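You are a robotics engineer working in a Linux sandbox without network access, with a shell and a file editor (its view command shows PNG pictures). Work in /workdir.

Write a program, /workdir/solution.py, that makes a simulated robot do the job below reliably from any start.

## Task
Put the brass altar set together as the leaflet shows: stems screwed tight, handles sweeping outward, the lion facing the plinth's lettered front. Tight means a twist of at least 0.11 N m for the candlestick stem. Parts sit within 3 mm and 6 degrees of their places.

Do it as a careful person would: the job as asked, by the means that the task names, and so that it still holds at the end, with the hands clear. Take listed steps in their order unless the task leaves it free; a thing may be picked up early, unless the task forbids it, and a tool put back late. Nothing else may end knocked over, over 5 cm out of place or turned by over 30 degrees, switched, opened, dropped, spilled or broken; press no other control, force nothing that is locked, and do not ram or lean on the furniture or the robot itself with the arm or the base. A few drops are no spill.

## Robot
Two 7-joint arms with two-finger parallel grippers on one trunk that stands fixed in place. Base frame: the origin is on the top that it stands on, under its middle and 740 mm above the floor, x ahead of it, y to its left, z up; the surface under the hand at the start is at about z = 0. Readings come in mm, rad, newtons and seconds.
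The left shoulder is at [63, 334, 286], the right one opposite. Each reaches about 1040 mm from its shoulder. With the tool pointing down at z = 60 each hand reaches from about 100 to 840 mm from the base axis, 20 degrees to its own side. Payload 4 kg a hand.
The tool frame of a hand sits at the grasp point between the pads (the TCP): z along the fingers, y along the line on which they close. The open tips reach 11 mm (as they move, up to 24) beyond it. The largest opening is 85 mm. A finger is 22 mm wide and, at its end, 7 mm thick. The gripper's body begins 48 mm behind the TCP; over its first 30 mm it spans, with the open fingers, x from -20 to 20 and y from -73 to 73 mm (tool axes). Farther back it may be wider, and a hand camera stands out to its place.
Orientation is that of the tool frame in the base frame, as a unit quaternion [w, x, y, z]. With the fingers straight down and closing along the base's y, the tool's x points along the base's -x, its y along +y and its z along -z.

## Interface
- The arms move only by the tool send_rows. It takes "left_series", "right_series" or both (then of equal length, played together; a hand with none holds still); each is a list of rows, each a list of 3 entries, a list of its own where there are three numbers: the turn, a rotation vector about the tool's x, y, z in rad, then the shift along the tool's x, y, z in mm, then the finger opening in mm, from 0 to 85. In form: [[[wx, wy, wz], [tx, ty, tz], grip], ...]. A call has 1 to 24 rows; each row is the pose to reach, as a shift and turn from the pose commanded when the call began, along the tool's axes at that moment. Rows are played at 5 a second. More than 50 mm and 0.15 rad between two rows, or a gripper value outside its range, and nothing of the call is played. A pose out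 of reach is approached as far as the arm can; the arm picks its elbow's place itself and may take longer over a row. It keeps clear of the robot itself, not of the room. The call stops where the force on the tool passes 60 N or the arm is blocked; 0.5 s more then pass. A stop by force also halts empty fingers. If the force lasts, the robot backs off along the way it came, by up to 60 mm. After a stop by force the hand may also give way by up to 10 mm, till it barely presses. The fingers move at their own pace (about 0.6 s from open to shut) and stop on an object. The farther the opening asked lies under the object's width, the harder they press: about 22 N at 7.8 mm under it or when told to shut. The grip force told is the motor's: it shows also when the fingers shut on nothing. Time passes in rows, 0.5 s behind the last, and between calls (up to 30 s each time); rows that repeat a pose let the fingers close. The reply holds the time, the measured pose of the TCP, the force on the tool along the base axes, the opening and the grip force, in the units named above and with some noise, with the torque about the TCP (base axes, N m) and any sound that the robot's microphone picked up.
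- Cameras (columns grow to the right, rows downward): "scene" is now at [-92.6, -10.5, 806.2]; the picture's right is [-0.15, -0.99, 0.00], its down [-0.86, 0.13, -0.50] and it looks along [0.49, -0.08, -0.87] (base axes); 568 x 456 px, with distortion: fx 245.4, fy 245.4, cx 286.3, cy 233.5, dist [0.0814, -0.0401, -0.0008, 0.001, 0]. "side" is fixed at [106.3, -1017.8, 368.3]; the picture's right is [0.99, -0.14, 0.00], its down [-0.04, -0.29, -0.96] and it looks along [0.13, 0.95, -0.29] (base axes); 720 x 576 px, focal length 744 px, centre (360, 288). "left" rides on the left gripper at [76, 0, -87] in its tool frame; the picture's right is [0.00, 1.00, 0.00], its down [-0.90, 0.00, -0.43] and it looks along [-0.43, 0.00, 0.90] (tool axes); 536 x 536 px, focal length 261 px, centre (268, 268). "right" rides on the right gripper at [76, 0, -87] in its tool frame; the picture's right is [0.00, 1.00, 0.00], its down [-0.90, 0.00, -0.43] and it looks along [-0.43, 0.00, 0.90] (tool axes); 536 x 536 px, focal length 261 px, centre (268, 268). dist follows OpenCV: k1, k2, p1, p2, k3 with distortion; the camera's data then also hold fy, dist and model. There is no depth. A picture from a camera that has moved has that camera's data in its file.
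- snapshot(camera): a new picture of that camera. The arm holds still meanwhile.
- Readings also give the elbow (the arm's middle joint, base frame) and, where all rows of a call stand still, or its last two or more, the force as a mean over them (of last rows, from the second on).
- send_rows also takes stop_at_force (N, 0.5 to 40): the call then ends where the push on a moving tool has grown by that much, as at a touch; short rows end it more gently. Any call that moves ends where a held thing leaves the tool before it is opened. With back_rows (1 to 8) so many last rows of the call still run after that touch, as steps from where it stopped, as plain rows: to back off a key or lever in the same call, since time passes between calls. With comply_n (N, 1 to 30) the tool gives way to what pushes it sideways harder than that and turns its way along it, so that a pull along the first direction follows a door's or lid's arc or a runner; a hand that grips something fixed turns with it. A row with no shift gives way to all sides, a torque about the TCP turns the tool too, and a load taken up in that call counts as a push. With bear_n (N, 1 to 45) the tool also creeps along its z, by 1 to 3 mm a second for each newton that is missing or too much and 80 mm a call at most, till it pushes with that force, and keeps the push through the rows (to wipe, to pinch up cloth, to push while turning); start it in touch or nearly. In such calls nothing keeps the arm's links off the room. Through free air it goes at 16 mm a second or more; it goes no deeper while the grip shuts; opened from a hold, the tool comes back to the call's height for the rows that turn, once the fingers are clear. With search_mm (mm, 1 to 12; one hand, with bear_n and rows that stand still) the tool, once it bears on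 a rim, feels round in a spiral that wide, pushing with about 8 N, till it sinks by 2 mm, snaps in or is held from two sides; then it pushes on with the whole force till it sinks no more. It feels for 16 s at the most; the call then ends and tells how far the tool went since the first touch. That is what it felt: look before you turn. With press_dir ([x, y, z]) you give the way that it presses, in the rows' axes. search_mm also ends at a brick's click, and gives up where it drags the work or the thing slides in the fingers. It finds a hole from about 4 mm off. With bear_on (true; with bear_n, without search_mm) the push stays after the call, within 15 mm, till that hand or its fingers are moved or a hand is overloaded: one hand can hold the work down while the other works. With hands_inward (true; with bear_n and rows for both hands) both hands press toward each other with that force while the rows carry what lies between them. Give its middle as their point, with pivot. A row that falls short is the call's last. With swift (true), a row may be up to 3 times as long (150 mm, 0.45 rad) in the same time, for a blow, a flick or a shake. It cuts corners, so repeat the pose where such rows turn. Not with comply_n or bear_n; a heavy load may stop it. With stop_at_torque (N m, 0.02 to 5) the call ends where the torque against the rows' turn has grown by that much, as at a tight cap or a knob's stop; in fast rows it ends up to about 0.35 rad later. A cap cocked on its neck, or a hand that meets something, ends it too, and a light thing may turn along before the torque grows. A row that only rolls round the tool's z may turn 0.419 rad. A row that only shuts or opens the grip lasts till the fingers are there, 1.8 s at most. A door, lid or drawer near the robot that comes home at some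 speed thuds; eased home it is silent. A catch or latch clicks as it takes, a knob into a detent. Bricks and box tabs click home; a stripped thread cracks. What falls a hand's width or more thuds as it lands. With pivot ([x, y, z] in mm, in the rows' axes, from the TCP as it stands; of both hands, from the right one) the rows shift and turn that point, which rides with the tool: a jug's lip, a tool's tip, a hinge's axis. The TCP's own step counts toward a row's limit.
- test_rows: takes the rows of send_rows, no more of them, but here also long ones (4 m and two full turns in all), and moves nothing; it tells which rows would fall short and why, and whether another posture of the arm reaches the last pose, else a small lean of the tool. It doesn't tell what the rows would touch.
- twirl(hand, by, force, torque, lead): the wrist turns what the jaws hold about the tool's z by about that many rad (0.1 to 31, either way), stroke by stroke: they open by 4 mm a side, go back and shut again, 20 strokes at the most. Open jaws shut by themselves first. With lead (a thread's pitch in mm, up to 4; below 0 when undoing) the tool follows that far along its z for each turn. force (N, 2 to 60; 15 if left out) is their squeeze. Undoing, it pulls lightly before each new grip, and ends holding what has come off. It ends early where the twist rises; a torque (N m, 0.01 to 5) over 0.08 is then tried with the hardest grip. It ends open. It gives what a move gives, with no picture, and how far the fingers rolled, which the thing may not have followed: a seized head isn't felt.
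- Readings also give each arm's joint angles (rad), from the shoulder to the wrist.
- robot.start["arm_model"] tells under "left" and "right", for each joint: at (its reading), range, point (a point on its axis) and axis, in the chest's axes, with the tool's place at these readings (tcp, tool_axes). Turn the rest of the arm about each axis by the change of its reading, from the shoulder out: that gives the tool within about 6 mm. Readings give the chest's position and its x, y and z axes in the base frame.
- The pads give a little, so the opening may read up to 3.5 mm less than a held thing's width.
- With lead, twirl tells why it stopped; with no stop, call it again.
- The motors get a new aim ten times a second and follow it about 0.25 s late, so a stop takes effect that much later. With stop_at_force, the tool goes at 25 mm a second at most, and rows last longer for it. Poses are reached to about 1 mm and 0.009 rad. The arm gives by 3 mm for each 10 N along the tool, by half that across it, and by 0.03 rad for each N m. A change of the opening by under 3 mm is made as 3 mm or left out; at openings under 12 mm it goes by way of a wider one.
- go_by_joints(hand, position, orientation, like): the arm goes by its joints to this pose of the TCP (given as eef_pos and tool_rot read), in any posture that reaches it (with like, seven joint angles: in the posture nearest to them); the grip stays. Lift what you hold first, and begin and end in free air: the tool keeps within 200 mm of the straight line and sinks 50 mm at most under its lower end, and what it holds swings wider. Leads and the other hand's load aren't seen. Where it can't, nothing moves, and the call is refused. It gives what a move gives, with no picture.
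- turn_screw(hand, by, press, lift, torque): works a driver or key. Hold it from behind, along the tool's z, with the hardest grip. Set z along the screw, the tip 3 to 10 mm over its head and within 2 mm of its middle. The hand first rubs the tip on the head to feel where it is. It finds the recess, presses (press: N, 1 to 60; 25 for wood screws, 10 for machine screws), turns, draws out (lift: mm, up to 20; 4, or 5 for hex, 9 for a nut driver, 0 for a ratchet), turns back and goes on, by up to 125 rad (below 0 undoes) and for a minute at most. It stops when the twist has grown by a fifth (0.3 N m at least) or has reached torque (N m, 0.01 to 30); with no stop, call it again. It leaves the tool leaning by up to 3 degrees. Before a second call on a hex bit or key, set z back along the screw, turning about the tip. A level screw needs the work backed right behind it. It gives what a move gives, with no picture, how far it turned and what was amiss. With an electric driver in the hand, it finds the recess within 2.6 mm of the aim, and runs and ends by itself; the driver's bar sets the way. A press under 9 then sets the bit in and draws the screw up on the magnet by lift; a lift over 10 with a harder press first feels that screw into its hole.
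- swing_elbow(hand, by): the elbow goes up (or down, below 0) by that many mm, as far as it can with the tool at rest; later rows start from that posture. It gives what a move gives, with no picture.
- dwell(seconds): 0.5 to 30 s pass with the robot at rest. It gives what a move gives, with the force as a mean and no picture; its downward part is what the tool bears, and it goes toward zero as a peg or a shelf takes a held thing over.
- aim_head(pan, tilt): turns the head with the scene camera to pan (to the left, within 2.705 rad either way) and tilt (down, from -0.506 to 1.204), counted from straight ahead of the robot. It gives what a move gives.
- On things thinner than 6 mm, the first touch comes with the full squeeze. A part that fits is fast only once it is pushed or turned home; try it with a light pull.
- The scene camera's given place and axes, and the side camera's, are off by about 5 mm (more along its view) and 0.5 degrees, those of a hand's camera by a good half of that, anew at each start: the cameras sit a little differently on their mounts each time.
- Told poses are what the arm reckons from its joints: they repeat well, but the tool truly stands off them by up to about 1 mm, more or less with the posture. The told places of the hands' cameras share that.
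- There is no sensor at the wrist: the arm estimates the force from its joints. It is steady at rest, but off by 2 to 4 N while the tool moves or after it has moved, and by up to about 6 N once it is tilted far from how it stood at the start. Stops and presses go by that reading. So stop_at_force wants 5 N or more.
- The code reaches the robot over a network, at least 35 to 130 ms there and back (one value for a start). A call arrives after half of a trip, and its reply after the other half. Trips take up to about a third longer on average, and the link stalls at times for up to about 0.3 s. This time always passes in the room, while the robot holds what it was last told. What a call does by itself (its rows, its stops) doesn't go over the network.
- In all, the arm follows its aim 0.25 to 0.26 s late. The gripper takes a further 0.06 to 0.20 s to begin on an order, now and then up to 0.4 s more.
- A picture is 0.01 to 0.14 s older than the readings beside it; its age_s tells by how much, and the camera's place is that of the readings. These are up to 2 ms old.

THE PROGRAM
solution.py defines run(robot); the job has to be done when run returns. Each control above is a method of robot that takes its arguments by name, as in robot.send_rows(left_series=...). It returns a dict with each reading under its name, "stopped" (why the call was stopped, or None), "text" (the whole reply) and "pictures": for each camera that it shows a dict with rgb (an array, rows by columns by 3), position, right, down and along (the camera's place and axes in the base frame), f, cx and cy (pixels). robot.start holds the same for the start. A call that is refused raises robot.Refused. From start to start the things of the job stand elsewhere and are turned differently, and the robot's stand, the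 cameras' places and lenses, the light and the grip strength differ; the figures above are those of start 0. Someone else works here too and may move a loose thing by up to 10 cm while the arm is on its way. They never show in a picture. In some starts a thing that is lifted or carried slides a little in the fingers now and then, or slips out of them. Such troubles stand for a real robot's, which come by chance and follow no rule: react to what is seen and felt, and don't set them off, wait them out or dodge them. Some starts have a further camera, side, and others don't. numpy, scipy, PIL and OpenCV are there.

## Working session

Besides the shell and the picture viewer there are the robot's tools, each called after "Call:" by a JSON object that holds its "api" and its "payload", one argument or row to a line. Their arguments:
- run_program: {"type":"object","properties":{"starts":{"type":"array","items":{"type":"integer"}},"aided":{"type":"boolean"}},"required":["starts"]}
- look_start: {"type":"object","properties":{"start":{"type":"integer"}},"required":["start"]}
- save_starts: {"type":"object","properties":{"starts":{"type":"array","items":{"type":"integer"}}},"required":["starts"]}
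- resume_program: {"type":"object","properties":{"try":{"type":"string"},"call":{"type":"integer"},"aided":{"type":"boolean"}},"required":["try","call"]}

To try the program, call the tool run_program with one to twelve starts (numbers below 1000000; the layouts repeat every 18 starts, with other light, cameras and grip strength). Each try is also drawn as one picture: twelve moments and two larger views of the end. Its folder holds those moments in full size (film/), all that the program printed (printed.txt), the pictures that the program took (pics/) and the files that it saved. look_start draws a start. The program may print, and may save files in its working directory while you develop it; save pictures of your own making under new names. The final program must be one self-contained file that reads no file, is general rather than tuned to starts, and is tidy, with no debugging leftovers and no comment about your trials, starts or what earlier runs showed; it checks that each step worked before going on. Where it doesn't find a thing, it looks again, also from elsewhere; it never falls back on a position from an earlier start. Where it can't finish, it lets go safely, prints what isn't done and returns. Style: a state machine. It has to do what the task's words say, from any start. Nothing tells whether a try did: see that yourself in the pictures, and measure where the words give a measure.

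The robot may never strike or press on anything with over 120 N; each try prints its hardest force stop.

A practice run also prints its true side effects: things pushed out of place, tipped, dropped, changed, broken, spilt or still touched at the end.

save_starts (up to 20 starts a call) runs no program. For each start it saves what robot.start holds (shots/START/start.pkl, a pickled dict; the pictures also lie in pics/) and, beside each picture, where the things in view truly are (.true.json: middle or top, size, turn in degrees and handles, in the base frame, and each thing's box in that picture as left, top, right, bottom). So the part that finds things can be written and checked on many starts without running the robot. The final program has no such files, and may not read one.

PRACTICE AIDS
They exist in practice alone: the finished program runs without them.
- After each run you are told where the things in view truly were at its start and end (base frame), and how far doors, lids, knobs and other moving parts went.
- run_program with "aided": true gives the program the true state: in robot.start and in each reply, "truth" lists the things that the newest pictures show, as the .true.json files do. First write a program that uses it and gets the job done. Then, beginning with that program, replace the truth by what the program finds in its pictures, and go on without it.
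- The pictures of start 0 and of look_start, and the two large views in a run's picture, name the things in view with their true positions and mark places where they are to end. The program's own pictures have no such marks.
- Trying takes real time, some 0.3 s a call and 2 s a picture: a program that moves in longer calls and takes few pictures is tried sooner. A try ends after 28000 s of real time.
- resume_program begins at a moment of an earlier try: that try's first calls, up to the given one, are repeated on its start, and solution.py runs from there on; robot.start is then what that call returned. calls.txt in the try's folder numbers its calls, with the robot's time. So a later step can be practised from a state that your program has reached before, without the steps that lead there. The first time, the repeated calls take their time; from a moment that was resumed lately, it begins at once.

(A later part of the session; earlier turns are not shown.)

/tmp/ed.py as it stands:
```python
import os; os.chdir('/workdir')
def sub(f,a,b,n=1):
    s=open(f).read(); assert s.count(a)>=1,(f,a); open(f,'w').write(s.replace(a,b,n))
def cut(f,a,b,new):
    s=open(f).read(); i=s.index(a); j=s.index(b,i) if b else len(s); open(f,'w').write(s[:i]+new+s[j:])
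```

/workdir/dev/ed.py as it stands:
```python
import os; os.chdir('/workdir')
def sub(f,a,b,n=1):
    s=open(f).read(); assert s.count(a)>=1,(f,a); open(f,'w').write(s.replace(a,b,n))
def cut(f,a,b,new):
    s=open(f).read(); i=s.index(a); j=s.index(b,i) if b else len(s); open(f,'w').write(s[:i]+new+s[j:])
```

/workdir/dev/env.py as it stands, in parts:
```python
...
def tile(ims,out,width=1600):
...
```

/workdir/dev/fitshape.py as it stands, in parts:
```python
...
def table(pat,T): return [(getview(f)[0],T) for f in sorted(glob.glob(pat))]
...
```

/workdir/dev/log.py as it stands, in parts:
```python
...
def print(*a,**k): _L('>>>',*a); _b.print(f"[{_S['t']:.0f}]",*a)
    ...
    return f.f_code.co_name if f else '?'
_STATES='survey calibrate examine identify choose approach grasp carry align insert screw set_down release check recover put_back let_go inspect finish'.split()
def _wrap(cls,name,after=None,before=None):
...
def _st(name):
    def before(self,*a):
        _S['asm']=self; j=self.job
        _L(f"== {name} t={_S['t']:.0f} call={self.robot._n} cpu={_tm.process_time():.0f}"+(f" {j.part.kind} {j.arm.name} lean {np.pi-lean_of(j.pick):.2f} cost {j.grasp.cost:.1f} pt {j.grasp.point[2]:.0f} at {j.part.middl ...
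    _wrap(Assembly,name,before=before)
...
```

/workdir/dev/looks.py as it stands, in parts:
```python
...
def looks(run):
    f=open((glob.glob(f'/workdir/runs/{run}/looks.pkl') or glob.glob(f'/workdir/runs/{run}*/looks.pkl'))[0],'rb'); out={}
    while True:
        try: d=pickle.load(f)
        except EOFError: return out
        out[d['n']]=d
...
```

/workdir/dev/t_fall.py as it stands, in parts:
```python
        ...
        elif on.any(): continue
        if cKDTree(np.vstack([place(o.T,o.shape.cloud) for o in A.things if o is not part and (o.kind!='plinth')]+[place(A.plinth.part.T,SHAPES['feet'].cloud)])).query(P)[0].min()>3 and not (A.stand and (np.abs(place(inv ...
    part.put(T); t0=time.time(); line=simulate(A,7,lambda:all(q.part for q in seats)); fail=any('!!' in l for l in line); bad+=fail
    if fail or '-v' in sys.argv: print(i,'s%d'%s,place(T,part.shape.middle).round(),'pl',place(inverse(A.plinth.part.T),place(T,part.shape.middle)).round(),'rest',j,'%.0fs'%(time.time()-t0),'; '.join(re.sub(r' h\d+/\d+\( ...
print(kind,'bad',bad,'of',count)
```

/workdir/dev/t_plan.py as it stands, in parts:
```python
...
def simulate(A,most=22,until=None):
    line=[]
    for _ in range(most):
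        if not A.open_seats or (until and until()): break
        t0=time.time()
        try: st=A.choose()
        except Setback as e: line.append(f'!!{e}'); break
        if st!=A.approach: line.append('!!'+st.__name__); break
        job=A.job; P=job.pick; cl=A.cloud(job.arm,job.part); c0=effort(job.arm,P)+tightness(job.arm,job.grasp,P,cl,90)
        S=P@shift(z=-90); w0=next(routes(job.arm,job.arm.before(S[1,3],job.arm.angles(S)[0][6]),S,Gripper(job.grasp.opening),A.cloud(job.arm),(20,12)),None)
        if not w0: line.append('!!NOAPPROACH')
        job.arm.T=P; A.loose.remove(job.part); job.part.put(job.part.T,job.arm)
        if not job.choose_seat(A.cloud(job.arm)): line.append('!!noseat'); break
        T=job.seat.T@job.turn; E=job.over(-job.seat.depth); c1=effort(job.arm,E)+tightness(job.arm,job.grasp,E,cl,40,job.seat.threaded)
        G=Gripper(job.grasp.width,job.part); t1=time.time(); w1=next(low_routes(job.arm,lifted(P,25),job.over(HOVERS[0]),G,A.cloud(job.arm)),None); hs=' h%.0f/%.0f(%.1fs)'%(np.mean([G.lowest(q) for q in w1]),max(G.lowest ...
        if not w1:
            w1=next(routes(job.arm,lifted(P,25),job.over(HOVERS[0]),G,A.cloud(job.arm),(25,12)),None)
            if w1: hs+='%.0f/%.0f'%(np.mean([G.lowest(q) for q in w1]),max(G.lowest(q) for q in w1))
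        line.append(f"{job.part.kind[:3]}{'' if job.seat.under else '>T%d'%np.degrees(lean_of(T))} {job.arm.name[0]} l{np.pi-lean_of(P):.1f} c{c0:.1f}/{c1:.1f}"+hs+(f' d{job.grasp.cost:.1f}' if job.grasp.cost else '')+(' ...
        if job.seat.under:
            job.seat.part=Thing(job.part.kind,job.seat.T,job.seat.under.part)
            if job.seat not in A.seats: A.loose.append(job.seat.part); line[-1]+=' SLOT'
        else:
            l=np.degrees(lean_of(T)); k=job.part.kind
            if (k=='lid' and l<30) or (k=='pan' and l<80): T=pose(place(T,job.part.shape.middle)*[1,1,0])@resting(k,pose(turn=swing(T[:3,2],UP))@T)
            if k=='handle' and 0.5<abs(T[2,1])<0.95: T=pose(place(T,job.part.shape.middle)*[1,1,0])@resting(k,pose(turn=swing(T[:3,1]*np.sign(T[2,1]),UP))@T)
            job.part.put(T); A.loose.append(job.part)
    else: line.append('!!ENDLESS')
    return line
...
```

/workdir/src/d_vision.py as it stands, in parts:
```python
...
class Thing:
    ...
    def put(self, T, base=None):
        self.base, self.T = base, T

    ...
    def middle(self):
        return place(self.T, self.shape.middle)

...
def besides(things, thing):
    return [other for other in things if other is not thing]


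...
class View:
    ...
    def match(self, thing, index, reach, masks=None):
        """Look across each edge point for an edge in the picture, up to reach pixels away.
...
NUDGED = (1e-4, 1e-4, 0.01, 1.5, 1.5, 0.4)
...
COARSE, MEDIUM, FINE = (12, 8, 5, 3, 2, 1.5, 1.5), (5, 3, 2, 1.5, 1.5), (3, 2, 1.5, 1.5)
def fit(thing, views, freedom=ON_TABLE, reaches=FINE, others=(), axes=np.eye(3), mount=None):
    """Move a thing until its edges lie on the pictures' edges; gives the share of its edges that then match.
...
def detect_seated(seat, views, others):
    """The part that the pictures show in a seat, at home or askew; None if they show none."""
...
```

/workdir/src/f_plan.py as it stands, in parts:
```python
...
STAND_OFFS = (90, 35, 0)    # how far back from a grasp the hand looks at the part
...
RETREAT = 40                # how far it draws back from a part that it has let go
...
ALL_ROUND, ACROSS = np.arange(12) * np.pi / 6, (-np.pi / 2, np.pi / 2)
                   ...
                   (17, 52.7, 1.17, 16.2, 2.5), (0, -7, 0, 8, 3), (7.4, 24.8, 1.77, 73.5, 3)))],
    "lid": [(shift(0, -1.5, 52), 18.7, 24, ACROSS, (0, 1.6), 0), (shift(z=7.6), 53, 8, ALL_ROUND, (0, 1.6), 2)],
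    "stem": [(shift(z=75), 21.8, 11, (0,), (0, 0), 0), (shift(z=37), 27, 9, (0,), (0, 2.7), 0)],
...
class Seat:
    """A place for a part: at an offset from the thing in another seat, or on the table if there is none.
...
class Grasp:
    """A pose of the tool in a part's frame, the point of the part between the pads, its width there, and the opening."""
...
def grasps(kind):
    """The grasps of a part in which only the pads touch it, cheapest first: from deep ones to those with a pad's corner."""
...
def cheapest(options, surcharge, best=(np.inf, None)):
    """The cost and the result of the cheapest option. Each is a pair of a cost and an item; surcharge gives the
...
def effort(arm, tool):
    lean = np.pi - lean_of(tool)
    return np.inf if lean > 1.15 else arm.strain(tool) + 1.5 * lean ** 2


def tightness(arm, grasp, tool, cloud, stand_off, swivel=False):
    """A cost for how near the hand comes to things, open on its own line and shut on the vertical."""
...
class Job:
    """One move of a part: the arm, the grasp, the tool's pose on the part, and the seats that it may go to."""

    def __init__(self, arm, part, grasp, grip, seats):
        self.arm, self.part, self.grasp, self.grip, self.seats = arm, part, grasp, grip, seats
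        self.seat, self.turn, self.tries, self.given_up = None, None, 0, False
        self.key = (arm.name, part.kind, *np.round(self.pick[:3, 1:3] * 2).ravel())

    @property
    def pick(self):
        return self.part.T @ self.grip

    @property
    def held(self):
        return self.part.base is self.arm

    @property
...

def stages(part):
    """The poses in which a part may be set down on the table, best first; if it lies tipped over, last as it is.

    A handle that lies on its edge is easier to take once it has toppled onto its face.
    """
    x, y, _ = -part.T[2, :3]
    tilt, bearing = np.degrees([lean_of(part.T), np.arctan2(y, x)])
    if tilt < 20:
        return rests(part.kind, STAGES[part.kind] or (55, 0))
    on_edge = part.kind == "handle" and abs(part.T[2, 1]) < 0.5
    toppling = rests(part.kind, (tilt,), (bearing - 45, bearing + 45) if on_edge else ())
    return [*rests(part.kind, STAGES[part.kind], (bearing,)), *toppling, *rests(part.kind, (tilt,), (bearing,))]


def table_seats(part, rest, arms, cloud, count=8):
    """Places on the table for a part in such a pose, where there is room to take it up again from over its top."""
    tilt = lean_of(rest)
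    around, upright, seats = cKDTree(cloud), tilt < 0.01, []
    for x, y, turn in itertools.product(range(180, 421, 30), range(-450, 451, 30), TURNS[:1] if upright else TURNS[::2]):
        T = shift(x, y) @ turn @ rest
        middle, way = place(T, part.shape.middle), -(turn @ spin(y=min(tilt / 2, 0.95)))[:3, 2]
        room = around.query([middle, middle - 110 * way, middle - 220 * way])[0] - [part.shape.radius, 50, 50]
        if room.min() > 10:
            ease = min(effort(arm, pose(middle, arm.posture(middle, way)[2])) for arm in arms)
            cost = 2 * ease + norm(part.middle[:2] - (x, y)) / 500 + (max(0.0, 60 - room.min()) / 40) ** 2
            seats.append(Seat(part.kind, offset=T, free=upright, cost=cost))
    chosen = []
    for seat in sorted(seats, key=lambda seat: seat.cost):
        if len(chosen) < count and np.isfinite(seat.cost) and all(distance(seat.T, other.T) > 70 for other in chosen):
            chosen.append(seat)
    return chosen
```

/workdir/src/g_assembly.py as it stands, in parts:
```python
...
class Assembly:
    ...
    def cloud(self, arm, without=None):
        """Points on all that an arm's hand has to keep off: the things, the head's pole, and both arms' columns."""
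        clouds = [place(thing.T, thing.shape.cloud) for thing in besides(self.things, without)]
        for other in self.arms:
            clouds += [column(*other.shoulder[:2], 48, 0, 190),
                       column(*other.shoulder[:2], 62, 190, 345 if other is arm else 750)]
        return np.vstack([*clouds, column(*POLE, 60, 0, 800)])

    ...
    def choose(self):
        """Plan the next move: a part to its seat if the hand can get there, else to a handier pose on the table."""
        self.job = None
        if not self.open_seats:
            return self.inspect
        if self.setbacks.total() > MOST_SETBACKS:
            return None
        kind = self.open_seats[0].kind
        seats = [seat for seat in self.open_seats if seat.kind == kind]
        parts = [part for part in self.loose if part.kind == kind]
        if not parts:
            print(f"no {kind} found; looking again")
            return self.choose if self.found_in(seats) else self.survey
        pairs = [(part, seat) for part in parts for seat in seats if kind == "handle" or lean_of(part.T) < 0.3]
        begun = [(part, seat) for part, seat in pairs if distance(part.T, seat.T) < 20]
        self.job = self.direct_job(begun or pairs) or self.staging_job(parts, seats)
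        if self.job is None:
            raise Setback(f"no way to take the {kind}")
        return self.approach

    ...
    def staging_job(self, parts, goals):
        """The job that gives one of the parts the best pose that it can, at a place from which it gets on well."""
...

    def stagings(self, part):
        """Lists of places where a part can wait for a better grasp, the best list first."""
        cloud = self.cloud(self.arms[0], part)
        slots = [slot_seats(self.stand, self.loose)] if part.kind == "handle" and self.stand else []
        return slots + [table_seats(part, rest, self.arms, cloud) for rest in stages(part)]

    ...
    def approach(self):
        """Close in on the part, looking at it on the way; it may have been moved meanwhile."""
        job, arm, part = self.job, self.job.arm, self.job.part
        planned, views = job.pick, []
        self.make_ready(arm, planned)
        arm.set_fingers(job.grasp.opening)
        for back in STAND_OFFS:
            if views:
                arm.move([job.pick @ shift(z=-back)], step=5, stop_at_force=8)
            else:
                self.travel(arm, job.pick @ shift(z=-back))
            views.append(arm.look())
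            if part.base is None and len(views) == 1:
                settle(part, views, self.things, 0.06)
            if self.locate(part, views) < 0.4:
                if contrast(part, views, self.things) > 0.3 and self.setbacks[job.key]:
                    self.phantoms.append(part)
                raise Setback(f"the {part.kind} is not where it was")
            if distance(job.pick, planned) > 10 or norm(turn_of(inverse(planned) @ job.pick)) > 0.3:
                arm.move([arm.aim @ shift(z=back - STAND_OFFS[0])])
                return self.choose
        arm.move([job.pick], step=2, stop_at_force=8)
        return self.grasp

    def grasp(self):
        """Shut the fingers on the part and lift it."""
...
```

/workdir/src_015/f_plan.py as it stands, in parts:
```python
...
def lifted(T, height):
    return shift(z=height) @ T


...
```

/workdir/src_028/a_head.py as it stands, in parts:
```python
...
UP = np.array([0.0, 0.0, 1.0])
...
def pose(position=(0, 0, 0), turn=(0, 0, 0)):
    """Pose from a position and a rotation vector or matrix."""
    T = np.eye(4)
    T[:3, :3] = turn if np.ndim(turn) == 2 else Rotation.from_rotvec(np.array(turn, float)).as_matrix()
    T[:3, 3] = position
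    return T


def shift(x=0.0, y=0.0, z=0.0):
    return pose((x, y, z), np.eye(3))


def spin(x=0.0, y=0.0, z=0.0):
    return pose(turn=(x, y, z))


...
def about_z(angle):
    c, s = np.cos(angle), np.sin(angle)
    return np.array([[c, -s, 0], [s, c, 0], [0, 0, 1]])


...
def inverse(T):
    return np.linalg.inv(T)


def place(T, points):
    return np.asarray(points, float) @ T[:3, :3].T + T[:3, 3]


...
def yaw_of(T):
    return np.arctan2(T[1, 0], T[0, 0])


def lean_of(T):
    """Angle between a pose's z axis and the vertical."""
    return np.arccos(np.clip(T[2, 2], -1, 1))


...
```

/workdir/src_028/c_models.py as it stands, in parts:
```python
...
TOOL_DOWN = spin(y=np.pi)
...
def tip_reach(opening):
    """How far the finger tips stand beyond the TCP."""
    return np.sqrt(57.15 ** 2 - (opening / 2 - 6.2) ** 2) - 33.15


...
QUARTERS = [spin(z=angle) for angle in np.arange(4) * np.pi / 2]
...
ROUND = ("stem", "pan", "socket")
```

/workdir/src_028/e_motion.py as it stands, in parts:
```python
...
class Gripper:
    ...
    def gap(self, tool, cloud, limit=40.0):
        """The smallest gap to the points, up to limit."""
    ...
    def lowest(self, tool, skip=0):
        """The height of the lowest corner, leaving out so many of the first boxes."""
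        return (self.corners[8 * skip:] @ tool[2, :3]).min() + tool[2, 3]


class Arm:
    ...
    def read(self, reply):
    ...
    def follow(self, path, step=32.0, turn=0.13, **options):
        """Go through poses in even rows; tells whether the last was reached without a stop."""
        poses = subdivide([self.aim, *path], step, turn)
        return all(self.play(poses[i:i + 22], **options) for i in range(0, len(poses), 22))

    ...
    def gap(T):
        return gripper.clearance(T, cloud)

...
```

```bash
cd /workdir; pkill -f t_fall; python3 - <<'EOF'
exec(open('dev/ed.py').read())
sub('src/f_plan.py','free=upright, cost=cost','free=upright or part.kind in ROUND, cost=cost')
EOF
bash dev/build.sh
(timeout 500 python3 -m dev.t_fall pan 10 1 -v > /tmp/u1.txt &); timeout 500 python3 -m dev.t_fall socket 10 1 -v > /tmp/u2.txt; cat /tmp/u1.txt /tmp/u2.txt | cut -c1-200
```

```text
1960 solution.py
0 s8 [289. -42.   6.] pl [63. 90.  6.] rest 0 93s pan r l0.0 c0.2/0.1; pan>T180 l l0.0 c0.2/0.1 d1.3 75s; pan>T78 l l0.8 c1.1/2.4 d3.0 14s; pan r l0.0 c0.2/0.2
1 s5 [363. 186.   6.] pl [-246.   -5.    6.] rest 0 17s pan r l0.0 c0.2/0.1; pan>T78 l l0.8 c1.1/2.1 HIGH59/76 d3.0 13s; pan r l0.0 c0.3/0.2
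2 s5 [164.  93.   6.] pl [-153. -204.    6.] rest 0 16s pan>T78 l l0.8 c1.1/2.2 d3.0 14s; pan r l0.0 c0.3/0.1
3 s17 [197. 269.   6.] pl [ -69. -163.    6.] rest 0 18s pan l l0.0 c0.2/0.1; pan>T78 l l0.8 c1.1/2.2 d3.0 14s; pan r l0.3 c0.4/0.2 d0.3
4 s13 [314. 573.   6.] pl [-355.  -92.    6.] rest 0 21s pan l l0.5 c0.5/0.5 d1.2 5s; pan>T78 l l0.8 c1.1/2.2 HIGH154/287 d3.0 13s; pan r l0.3 c0.4/0.2 d0.3
5 s15 [379. 691.   6.] pl [-491.   19.    6.] rest 0 16s pan l l0.3 c0.2/0.2 d0.3; pan>T78 l l1.1 c2.5/1.1 d3.0 11s; pan r l0.3 c0.4/0.2 d0.3
6 s15 [258. 391.   6.] pl [-191. -102.    6.] rest 0 95s pan>T180 l l0.3 c0.2/0.3 d3.0 80s; pan>T78 l l1.1 c2.4/0.9 d3.0 13s; pan r l0.0 c0.2/0.2
7 s7 [384. 179.   6.] pl [-229.   24.    6.] rest 0 14s pan>T78 l l0.8 c1.1/2.7 d3.0 13s; pan r l0.0 c0.6/0.2
8 s6 [171. 189.   6.] pl [-126.  213.    6.] rest 0 15s pan>T78 r l0.8 c1.2/2.2 d3.0 13s; pan r l0.3 c0.5/0.2 d0.3
9 s1 [254.  11.   6.] pl [  98. -114.    6.] rest 0 16s pan l l0.0 c0.2/0.1; pan>T78 r l0.8 c1.5/2.4 d3.0 14s; pan l l0.0 c0.2/0.1
pan bad 0 of 10
0 s8 [311. 369.  12.] pl [474.  68.  12.] rest 0 33s soc r l0.0 c0.3/0.5 d0.3 7s; soc>T0 l l0.7 c0.9/2.3 d0.8 22s; soc l l0.0 c0.1/0.6 d0.3
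1 s2 [260. 454.  12.] pl [353.  77.  12.] rest 0 27s soc>T0 r l0.5 c0.9/2.0 d0.3 23s; soc l l0.0 c0.1/0.6 d0.3 4s
2 s8 [304. 335.  15.] pl [440.  75.  15.] rest 1 65s soc r l0.0 c0.3/0.5 d0.3 7s; soc>T86 r l0.8 c1.3/1.3 d1.3 31s; soc>T0 l l0.5 c0.5/2.6 HIGH145/290 d0.3 23s; soc l l0.0 c0.1/0.6 d0.3
3 s7 [323.  22.  38.] pl [-72. -37.  38.] rest 1 126s soc>T86 l l0.5 c2.2/3.1 HIGH187/291 d3.0 101s; soc>T0 r l0.5 c0.7/2.1 d0.3 21s; soc r l0.0 c0.2/0.5 d0.3
4 s15 [226. 303.  16.] pl [-103. -134.   16.] rest 1 62s soc>T86 l l0.5 c0.6/2.7 d3.0 35s; soc>T0 l l0.7 c0.9/1.2 d0.8 23s; soc l l0.0 c0.2/0.5 d0.3 4s
5 s15 [274. 168.  15.] pl [ 32. -86.  15.] rest 1 77s soc>T86 l l0.5 c1.1/2.7 d3.0 47s; soc>T0 l l0.7 c0.9/1.2 d0.8 25s; soc r l0.0 c0.1/0.6 d0.3
6 s6 [438. 143.  12.] pl [134. 139.  12.] rest 0 54s soc>T86 l l0.1 c0.2/0.2 d0.3 28s; soc>T0 r l0.7 c1.0/1.2 d0.8 23s; soc l l0.0 c0.1/0.6 d0.3
```

```bash
cd /workdir; python3 - <<'EOF'
exec(open('dev/ed.py').read())
sub('src/f_plan.py','''    """One move of a part: the arm, the grasp, the tool's pose on the part, and the seats that it may go to."""

    def __init__(self, arm, part, grasp, grip, seats):
        self.arm, self.part, self.grasp, self.grip, self.seats = arm, part, grasp, grip, seats
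''','''    """One move of a part: the arm, the grasp, the tool's pose on the part, and the seats that it may go to.

    A part that is only pushed along has no seats, but the tool's stroke.
    """

    def __init__(self, arm, part, grasp, grip, seats=(), stroke=None):
        self.arm, self.part, self.grasp, self.grip, self.seats, self.stroke = arm, part, grasp, grip, seats, stroke
''')
sub('src/f_plan.py','''def stages(part):''','''def best_shove(arm, part, cloud, setbacks):
    """The cost of the best way for an arm to push a part toward more room with shut fingers, and that job."""
    def options():
        for way in (about_z(bearing)[:, 0] for bearing in ALL_ROUND):
            gaps = [around.query(own + share * SHOVE * way)[0].min() for share in np.linspace(0, 1, 6)]
            goal = part.middle + SHOVE * way
            room = around.query([goal, goal + 60 * UP, goal + 150 * UP])[0].min()
            cost = (max(0.0, 130 - room) / 30) ** 2 + abs(goal[0] - 300) / 100
            for bearing, lean, roll in itertools.product(ALL_ROUND, (0, 0.45, 0.9), QUARTERS[:3]):
                tool = pose(part.middle, (0, 0, bearing)) @ TOOL_DOWN @ spin(y=lean) @ roll @ shift(z=-tip_reach(0))
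                if min(gaps) > min(gaps[0], 6) - 0.5:
                    yield cost + effort(arm, tool), (lifted(tool, part.bottom + 3 - fist.shut.lowest(tool)), way)

    def surcharge(option):
        tool, way = option
        back = next(back for back in range(10, 400, 3) if fist.shut.gap(pose(-back * way) @ tool, own, 6) > 5)
        start, stroke = pose(-back * way) @ tool, (SHOVE + 5) * way
        job = Job(arm, part, fist, inverse(part.T) @ start, stroke=stroke)
        cost = tightness(arm, fist, start, np.vstack([cloud, own]), STAND_OFFS[0]) + 1.5 * setbacks[job.key]
        if np.isfinite(cost):
            cost += max(tightness(arm, fist, pose(share * stroke) @ start, cloud, RETREAT) for share in (0.3, 0.65, 1))
        return cost, job

    own, around = place(part.T, part.shape.cloud), cKDTree(cloud[cloud[:, 2] > part.bottom + 2])
    fist = Grasp(np.eye(4), part.shape.middle, 0.0, 0.0, 0.0)
    return cheapest(options(), surcharge)


def stages(part):''')
sub('src/f_plan.py','''TURNS =''','''SHOVE = 50                  # how far it pushes a part that it can't get its fingers round
TURNS =''')
sub('src/g_assembly.py','''self.staging_job(parts, seats)
        if self.job is None''','''self.staging_job(parts, seats) or self.shoving_job(parts)
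        if self.job is None''')
sub('src/g_assembly.py','''    def stagings(self, part):''','''    def shoving_job(self, parts):
        shoves = [best_shove(arm, part, self.cloud(arm, part), self.setbacks) for part in parts for arm in self.arms]
        return min(shoves, key=lambda shove: shove[0])[1]

    def stagings(self, part):''')
sub('src/g_assembly.py','''        return self.grasp

''','''        return self.grasp if job.seats else self.shove

    def shove(self):
        """Push the part out of its tight spot."""
        job, arm = self.job, self.job.arm
        self.setbacks[job.key] += 1
        arm.follow([pose(job.stroke) @ arm.aim], step=3, stop_at_force=8)
        job.part.T = pose(job.stroke) @ job.part.T
        return self.recover

''')
sub('src/g_assembly.py','a part to its seat if the hand can get there, else to a handier pose on the table."""','a part to its seat if the hand can get there, else to a handier pose or place."""')
sub('dev/t_plan.py','''        job.arm.T=P;''','''        if job.stroke is not None:
            line.append(f"SHOVE {job.arm.name[0]} l{np.pi-lean_of(P):.1f} c{c0:.1f} {job.stroke[:2].round()} {time.time()-t0:.0f}s"); A.setbacks[job.key]+=1
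            T=pose(job.stroke*0.9)@job.part.T; m=place(T,job.part.shape.middle)
            if job.part.bottom>15 and not (np.abs(place(inverse(A.plinth.part.T),m)[:2])<[150,55]).all(): T=lifted(T,-job.part.bottom)
            job.part.put(T); continue
        job.arm.T=P;''')
sub('dev/t_fall.py',"if fail or '-v' in sys.argv","if fail or '-v' in sys.argv or any('SHOVE' in l for l in line)")
sub('dev/t_fall.py',"        if cKDTree(","        if any(abs(q[1])<100 and abs(q[0])<215 for q in [place(inverse(l.T),P.mean(0)) for l in A.leaflets]): continue\n        if cKDTree(")
sub('dev/log.py',"-> {j.seats[0].under.kind if j.seats[0].under else 'table'}","-> {'SHOVE %s'%j.stroke if not j.seats else j.seats[0].under.kind if j.seats[0].under else 'table'}")
sub('dev/log.py',"approach grasp carry","approach shove grasp carry")
EOF
bash dev/build.sh
(timeout 560 python3 -m dev.t_fall lid 30 1  > /tmp/u1.txt &); REST=2 timeout 560 python3 -m dev.t_fall handle 20 5 > /tmp/u2.txt; cat /tmp/u1.txt /tmp/u2.txt | cut -c1-220
```

```text
2004 solution.py
0 s8 [ 498. -214.   21.] pl [-109. -119.   21.] rest 6 34s SHOVE r l0.4 c0.6 [28. 48.] 11s; lid>T108 r l0.3 c2.6/0.4 d4.0 17s; lid>T0 l l0.8 c1.3/3.2 d0.8 4s; lid l l0.0 c0.1/0.2
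10 s4 [ 307. -219.    9.] pl [165. -25.   9.] rest 2 12s !!no way to take the handle
15 s17 [376. 272.  32.] pl [-72.  16.  32.] rest 2 11s !!no way to take the handle
16 s10 [ 402. -110.   32.] pl [10. 42. 32.] rest 2 19s !!no way to take the handle
17 s0 [ 272. -220.    9.] pl [160. -63.   9.] rest 2 17s han l l0.3 c0.4/0.3 d0.3; SHOVE r l0.4 c1.0 [-48.  27.] 12s; han r l0.7 c0.9/0.5 d0.8
handle bad 3 of 20
```

```bash
cd /workdir; cat /tmp/u1.txt | cut -c1-220; python3 - <<'EOF'
exec(open('dev/ed.py').read())
sub('dev/t_fall.py',"    part.put(T); t0","    if 'ONLY' in os.environ and str(i) not in os.environ['ONLY'].split(','): continue\n    part.put(T)\n    if 'HOOK' in os.environ: exec(open(os.environ['HOOK']).read()); continue\n    t0")
EOF
cat > /tmp/hook.py <<'EOF'
im=np.full((400,400,3),255,'u1'); c=part.middle[:2]
for t in A.things:
    P=place(t.T,t.shape.cloud)
    for p in P[np.argsort(P[:,2])]:
        u=((p[:2]-c)*2+200).astype(int); z=min(255,int(p[2]*2))
        cv2.circle(im,(int(400-u[1]),int(400-u[0])),1,(0,0,255) if t is part else (z,160,255-z),-1) if t is part or p[2]<200 else 0
P=place(part.T,part.shape.cloud)
for p in P: u=((p[:2]-c)*2+200).astype(int); cv2.circle(im,(int(400-u[1]),int(400-u[0])),1,(255,0,255),-1)
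IMS=globals().setdefault('IMS',[]); IMS.append(im); tile(IMS,'v/a.png',1220)
EOF
HOOK=/tmp/hook.py ONLY=10,15,16 REST=2 python3 -m dev.t_fall handle 20 5
```

```text
0 s8 [ 498. -214.   21.] pl [-109. -119.   21.] rest 6 34s SHOVE r l0.4 c0.6 [28. 48.] 11s; lid>T108 r l0.3 c2.6/0.4 d4.0 17s; lid>T0 l l0.8 c1.3/3.2 d0.8 4s; lid l l0.0 c0.1/0.2
handle bad 0 of 20
```

View /workdir/v/a.png

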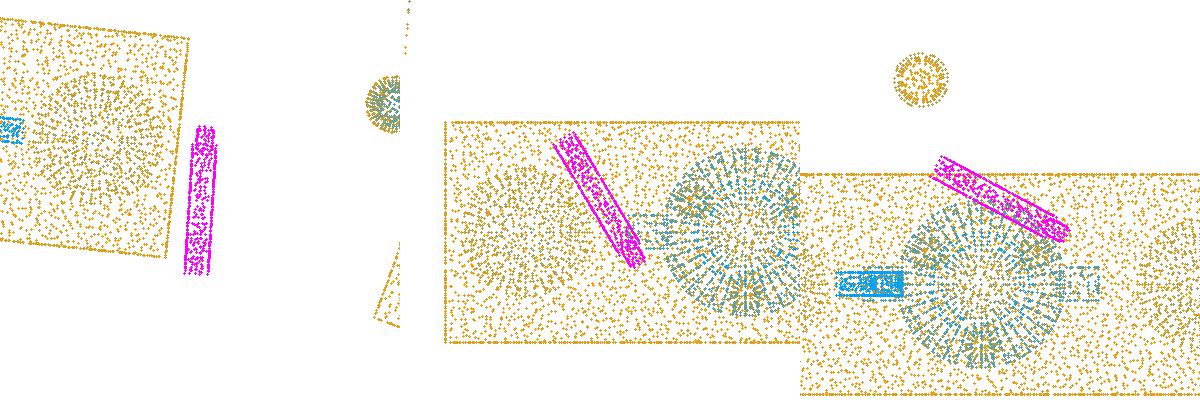

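```bash
cd /workdir; python3 - <<'EOF'
exec(open('dev/ed.py').read())
cut('src/f_plan.py','def best_shove','def stages(part):','''def best_shove(arm, part, cloud, setbacks):
    """The cost of the best way for an arm to push a part toward more room with shut fingers, and that job."""
    def options():
        for way in (turn[:3, 0] for turn in TURNS):
            gaps = [around.query(own + share * SHOVE * way)[0].min() for share in np.linspace(0, 1, 6)]
            if min(gaps) > min(gaps[0], 5) - 1:
                goal, across = part.middle + SHOVE * way, np.cross(UP, way)
                room = around.query([goal, goal + 60 * UP, goal + 150 * UP])[0].min()
                cost = (max(0.0, 130 - room) / 30) ** 2 + abs(goal[0] - 300) / 100
                for rank, aside in enumerate(np.percentile((own - part.middle) @ across, (50, 15, 85))):
                    for ease, tool in tools:
                        yield cost + ease + min(rank, 1), (pose(aside * across) @ tool, way)

    def surcharge(option):
        tool, way = option
        back = next(back for back in range(10, 400, 4) if fist.shut.gap(pose(-back * way) @ tool, own, 6) > 5)
        start, stroke = pose(-back * way) @ tool, (SHOVE + 5) * way
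        job = Job(arm, part, fist, inverse(part.T) @ start, stroke=stroke)
        cost = tightness(arm, fist, start, everything, STAND_OFFS[0]) + 1.5 * setbacks[job.key]
        if np.isfinite(cost):
            cost += max(tightness(arm, fist, pose(share * stroke) @ start, cloud, RETREAT) for share in (0.3, 0.65, 1))
        return cost, job

    own, around = place(part.T, part.shape.cloud), cKDTree(cloud[cloud[:, 2] > part.bottom + 2])
    fist, everything = Grasp(np.eye(4), part.shape.middle, 0.0, 0.0, 0.0), np.vstack([cloud, own])
    tools = [pose(part.middle, (0, 0, bearing)) @ TOOL_DOWN @ spin(y=lean) @ roll @ shift(z=-tip_reach(0))
             for bearing, lean, roll in itertools.product(ALL_ROUND, (0, 0.45, 0.9), QUARTERS) if lean or roll is QUARTERS[0]]
    tools = [(effort(arm, tool), lifted(tool, part.bottom + 3 - fist.shut.lowest(tool))) for tool in tools]
    return cheapest(options(), surcharge)


''')
EOF
bash dev/build.sh
(ONLY=15,19,20 timeout 560 python3 -m dev.t_fall lid 30 1 -v > /tmp/u1.txt &); ONLY=10,15,16,17 REST=2 timeout 560 python3 -m dev.t_fall handle 20 5 -v > /tmp/u2.txt; cat /tmp/u1.txt /tmp/u2.txt | cut -c1-220
```

```text
2007 solution.py
15 s5 [134. -54.  18.] pl [  -6. -234.   18.] rest 3 146s SHOVE l l0.0 c1.2 [ 14. -53.] 25s; SHOVE l l0.0 c0.4 [ 39. -39.] 26s; SHOVE l l0.0 c0.2 [ 14. -53.] 28s; lid>T108 l l0.4 15 s5 [134. -54.  18.] pl [  -6. -234.   
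rest 4 95s SHOVE l l0.0 c0.6 [-48. -27.] 34s; SHOVE l l0.4 c0.6 [-53.  14.] 16s; SHOVE l l0.4 c0.5 [ 48. -28.] 9s; SHOVE l l0.4 c0.6 [-48.  27.] 12s; SHOVE r l0.4 c0.9 [-55.   0.] 9s; SHOVE l l0.4 c0.9 [48. 27.] 8s; SHOV
lid bad 2 of 30
10 s4 [ 307. -219.    9.] pl [165. -25.   9.] rest 2 62s SHOVE r l0.9 c1.6 [ 39. -39.] 55s; han l l0.2 c0.3/1.8 d0.8 4s SLOT; han l l0.3 c0.6/0.3 d0.3
15 s17 [376. 272.  32.] pl [-72.  16.  32.] rest 2 104s SHOVE l l0.4 c1.1 [-39. -39.] 38s; !!no way to take the handle
16 s10 [ 402. -110.   32.] pl [10. 42. 32.] rest 2 199s SHOVE r l0.4 c2.2 [ 28. -48.] 70s; SHOVE r l0.4 c2.4 [ 14. -53.] 126s; han l l0.7 c2.7/0.6 d0.8
17 s0 [ 272. -220.    9.] pl [160. -63.   9.] rest 2 23s han l l0.3 c0.4/0.3 d0.3; SHOVE l l0.0 c0.6 [-53. -14.] 19s; han r l0.7 c0.9/0.5 d0.8
handle bad 1 of 20
```

```bash
cd /workdir; pkill -f t_fall; cat > /tmp/hook.py <<'EOF'
def why(A,part):
    c=collections.Counter()
    for arm in A.arms:
        cl=A.cloud(arm,part)
        for g in grasps(part.kind):
            P=part.T@g.T
            if abs(P[2,1])>=0.3: continue
            k=(arm.name,round(g.point[2]))
            if not np.isfinite(effort(arm,P)): c[k+('effort',)]+=1
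            elif min(g.shut.lowest(P),g.open.lowest(P))<1.2: c[k+('low',)]+=1
            elif not np.isfinite(tightness(arm,g,P,cl,90)): c[k+('tight',)]+=1
            else: c[k+('ok',)]+=1
    return sorted(c.items())
print(i,j,part.middle,part.T[:3,2],why(A,part))
print(sorted(collections.Counter((round(g.point[2]),round(np.pi-lean_of(g.T),2)) for g in grasps('lid')).items()))
im=np.full((400,400,3),255,'u1'); c=part.middle[:2]
for P in [A.cloud(A.arms[0],part)]:
    for p in P[np.argsort(P[:,2])]:
        u=((p[:2]-c)*1+200).astype(int); z=min(255,int(p[2]*2))
        cv2.circle(im,(int(400-u[1]),int(400-u[0])),1,(z,160,255-z),-1)
P=place(part.T,part.shape.cloud)
for p in P: u=((p[:2]-c)*1+200).astype(int); cv2.circle(im,(int(400-u[1]),int(400-u[0])),1,(255,0,255),-1)
IMS=globals().setdefault('IMS',[]); IMS.append(im); tile(IMS,'v/a.png',1220)
EOF
HOOK=/tmp/hook.py ONLY=15,19,20 python3 -m dev.t_fall lid 30 1
```

```text
15 3 [133.95 -53.91  18.26] [-0.94  0.12 -0.31] [(('left', 8, 'effort'), 872), (('left', 8, 'low'), 36), (('left', 8, 'tight'), 28), (('right', 8, 'effort'), 828), (('right', 8, 'low'), 48), (('right', 8, 'tight'), 60)]
[((8, np.float64(0.0)), 216), ((8, np.float64(0.26)), 432), ((8, np.float64(0.52)), 432), ((8, np.float64(0.78)), 432), ((8, np.float64(1.04)), 432), ((8, np.float64(1.3)), 432), ((8, np.float64(1.56)), 432), ((52, np.float64(0.0)), 36), ((52, np.float64(0.26)), 72), ((52, np.float64(0.52)), 72), ((52, np.float64(0.78)), 72), ((52, np.float64(1.04)), 72), ((52, np.float64(1.3)), 72), ((52, np.float64(1.56)), 72)]
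19 4 [ 490.88 -204.81   18.26] [-0.64  0.7  -0.31] [(('left', 8, 'effort'), 414), (('left', 8, 'ok'), 18), (('left', 8, 'tight'), 36), (('right', 8, 'effort'), 342), (('right', 8, 'low'), 18), (('right', 8, 'ok'), 24), (('right', 8, 'tight'), 84)]
[((8, np.float64(0.0)), 216), ((8, np.float64(0.26)), 432), ((8, np.float64(0.52)), 432), ((8, np.float64(0.78)), 432), ((8, np.float64(1.04)), 432), ((8, np.float64(1.3)), 432), ((8, np.float64(1.56)), 432), ((52, np.float64(0.0)), 36), ((52, np.float64(0.26)), 72), ((52, np.float64(0.52)), 72), ((52, np.float64(0.78)), 72), ((52, np.float64(1.04)), 72), ((52, np.float64(1.3)), 72), ((52, np.float64(1.56)), 72)]
20 4 [ 177.64 -155.45   18.26] [-0.4  -0.86 -0.31] [(('left', 8, 'effort'), 396), (('left', 8, 'tight'), 72), (('right', 8, 'effort'), 468)]
[((8, np.float64(0.0)), 216), ((8, np.float64(0.26)), 432), ((8, np.float64(0.52)), 432), ((8, np.float64(0.78)), 432), ((8, np.float64(1.04)), 432), ((8, np.float64(1.3)), 432), ((8, np.float64(1.56)), 432), ((52, np.float64(0.0)), 36), ((52, np.float64(0.26)), 72), ((52, np.float64(0.52)), 72), ((52, np.float64(0.78)), 72), ((52, np.float64(1.04)), 72), ((52, np.float64(1.3)), 72), ((52, np.float64(1.56)), 72)]
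lid bad 0 of 30
```

View /workdir/v/a.png

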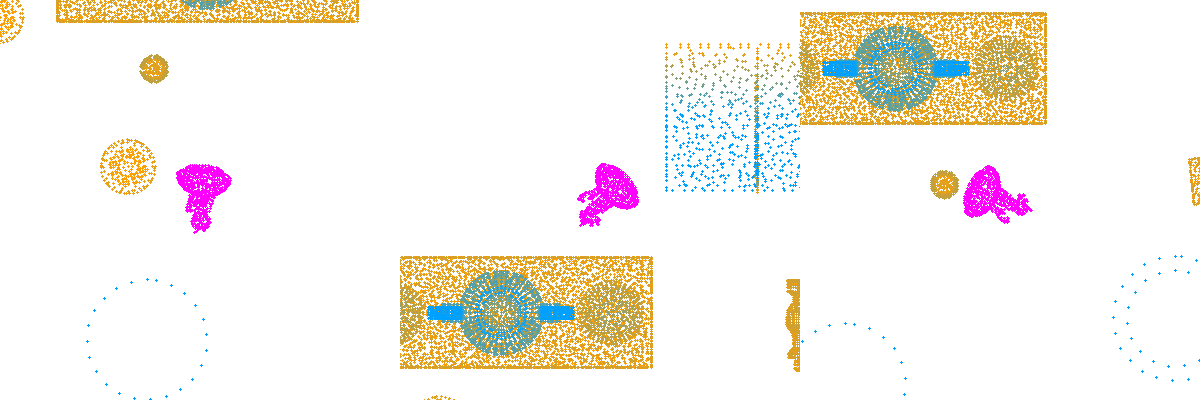

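```bash
cd /workdir; python3 - <<'EOF'
exec(open('dev/ed.py').read())
sub('src/f_plan.py','''"lid": [(shift(0, -1.5, 52), 18.7, 24, ACROSS, (0, 1.6), 0), (shift(z=7.6), 53, 8, ALL_ROUND, (0, 1.6), 2)],''','''"lid": [(shift(0, -1.5, 52), 18.7, 24, ACROSS, (0, 2.4), 0), (shift(z=7.6), 53, 8, ALL_ROUND, (0, 2.4), 2)],''')
EOF
bash dev/build.sh
(ONLY=15,19,20 timeout 560 python3 -m dev.t_fall lid 30 1 -v > /tmp/u1.txt &)
python3 - <<'EOF'
import glob,re
for f in sorted(glob.glob('runs/01[78]_start*/log.txt')+glob.glob('runs/028_start*/log.txt')+glob.glob('runs/019_start*/log.txt')):
    st=None; out=[]; pl=None
    for l in open(f):
        if l.startswith('=='): st=l.split()[1]
        m=re.search(r'locate plinth.*yaw (-?[\d.]+)',l)
        if m: pl=float(m.group(1))
        m=re.search(r'holds lid (\w+) \[.*?\] \[\s*(\S+)\s+(\S+)\s+(\S+?)\s*\].*yaw (-?[\d.]+) \((-?\d+)\) tilt (\d+)',l)
        if m: out.append(f"{st[:5]} {m.group(1)[0]} est {m.group(4)} true {(float(m.group(5))-pl+180)%360-180:.0f}")
    print(f[5:-8],'; '.join(out))
EOF
sleep 60; cat /tmp/u1.txt | cut -c1-220
```

```text
2007 solution.py
017_start0 
017_start12 ident T est 0. true 84
017_start16 
017_start3 
017_start6 
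017_start8 
018_start18 
018_start21 check T est 0. true 0; inspe T est 0. true 0
018_start22 check T est 0.1 true 1; inspe T est 0. true 1
018_start23 check T est -0.1 true 0; inspe T est 0. true 0
018_start24 
018_start25 
018_start26 check T est 0.1 true 1
018_start28 check T est -0. true 0
018_start29 check T est 0. true -1; inspe T est -0. true 0
018_start30 check T est -0. true 0; inspe T est 0. true -1
018_start31 check T est -0. true 0; inspe T est 0. true 0
018_start34 
028_start46 check T est 0.4 true 1; inspe T est -0.6 true -1
028_start47 check T est 0.2 true 0; inspe T est 0.4 true 0
028_start48 
028_start49 check T est -0. true 0
028_start50 check T est 0.2 true 0
028_start51 check T est -0. true 0
028_start52 
028_start53 
15 s5 [134. -54.  18.] pl [  -6. -234.   18.] rest 3 40s lid>T108 l l0.3 c0.4/0.3 d2.0 33s; lid>T24 r l1.1 c2.5/0.3 d2.3 5s; lid l l0.0 c0.2/0.3
```

```bash
cd /workdir; cat /tmp/u1.txt | cut -c1-220; python3 - <<'EOF'
import glob,re
for f in sorted(glob.glob('runs/0[12]*_start*/printed.txt'))[-1:]:
    print(f, open(f).read()[-1500:])
import os
print(os.listdir('runs/028_start46'))
EOF
```

```text
15 s5 [134. -54.  18.] pl [  -6. -234.   18.] rest 3 40s lid>T108 l l0.3 c0.4/0.3 d2.0 33s; lid>T24 r l1.1 c2.5/0.3 d2.3 5s; lid l l0.0 c0.2/0.3
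runs/028_start53/printed.txt [161] approach: the urn is not where it was
[218] carry: FORCED DROP urn way
[218] (urn at [350. 144. 136.] bottom 85, grasped at t=208)
[244] choose: no way to take the urn
[290] choose: no way to take the urn
[324] choose: no way to take the urn
[368] choose: no way to take the urn
[402] choose: no way to take the urn
[446] choose: no way to take the urn
[480] choose: no way to take the urn
[523] choose: no way to take the urn
[557] choose: no way to take the urn
[601] choose: no way to take the urn
[610] not in place: urn, handle, handle, lid, stem, stem, pan, pan, socket, socket
[610] real time 526 cpu 50 calls 251

['log.txt', 'film', 'calls.txt', 'solution.py', 'printed.txt', 'pics', 'looks.pkl', 'film.png']
```

```bash
cd /workdir; cat > /tmp/t.py <<'EOF'
from dev.looks import *
for f in sorted(glob.glob('runs/018_start*/log.txt')+glob.glob('runs/028_start*/log.txt')):
    st=None; L=None
    for l in open(f):
        if l.startswith('=='): st=l.split()[1]
        m=re.match(r'\s+#(\d+) seated lid True',l)
        if m and st=='inspect':
            n=int(m.group(1)); L=L or looks(f.split('/')[1]); V=[mk(L[i]) for i in (n-2,n-1,n)]; views=[v for v,_,_ in V]; th=V[-1][1]
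            fit(th[0],views,NUDGED,MEDIUM,th)
            lid=[t for t in th if t.kind=='lid'][0]; out=[]
            for d in (0,-3,3,-5,5,-7,7,12):
                s=Seat('lid',None,lid.T@spin(z=np.radians(d)))
                p=detect_seated(s,views,besides(th,lid))
                out.append('%d:%s'%(-d,'%.1f'%np.degrees(yaw_of(inverse(s.T)@p.T)) if p else None))
            print(f[5:-8],out)
EOF
python3 - <<EOF
exec(open('/tmp/t.py').read())
EOF
cat /tmp/u1.txt | cut -c1-220
```

```text
018_start21 ['0:0.1', '3:2.9', '-3:-2.8', '5:4.9', '-5:-4.7', '7:6.9', '-7:-6.6', '-12:-6.4']
018_start22 ['0:0.3', '3:3.2', '-3:-2.5', '5:4.9', '-5:-4.4', '7:7.1', '-7:-6.2', '-12:-4.1']
018_start23 ['0:-0.0', '3:2.5', '-3:-2.7', '5:3.8', '-5:-4.6', '7:5.8', '-7:-6.7', '-12:-2.7']
018_start29 ['0:-0.7', '3:2.1', '-3:-3.7', '5:4.1', '-5:-5.7', '7:5.9', '-7:-7.5', '-12:-1.5']
018_start30 ['0:-0.5', '3:2.2', '-3:-2.9', '5:4.2', '-5:-4.8', '7:6.0', '-7:-6.6', '-12:-11.5']
018_start31 ['0:0.3', '3:3.2', '-3:-2.6', '5:5.2', '-5:-4.6', '7:7.1', '-7:-6.5', '-12:-2.8']
028_start46 ['0:-0.7', '3:2.2', '-3:-3.6', '5:4.0', '-5:-5.5', '7:6.0', '-7:-7.4', '-12:-3.2']
028_start47 ['0:0.3', '3:3.2', '-3:-2.4', '5:5.2', '-5:-4.5', '7:7.2', '-7:-6.5', '-12:-10.8']
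15 s5 [134. -54.  18.] pl [  -6. -234.   18.] rest 3 40s lid>T108 l l0.3 c0.4/0.3 d2.0 33s; lid>T24 r l1.1 c2.5/0.3 d2.3 5s; lid l l0.0 c0.2/0.3
19 s8 [ 491. -205.   18.] pl [-100. -112.   18.] rest 4 54s lid>T24 r l0.6 c1.4/1.9 HIGH d2.3 !!NOWAY 53s; lid r l0.3 c0.2/0.3
20 s3 [ 178. -155.   18.] pl [ 105. -132.   18.] rest 4 30s lid>T108 l l0.1 c0.5/0.6 d2.0 21s; lid>T0 r l0.8 c1.4/2.6 d4.0 7s; lid r l0.0 c0.1/0.1
lid bad 1 of 30
```

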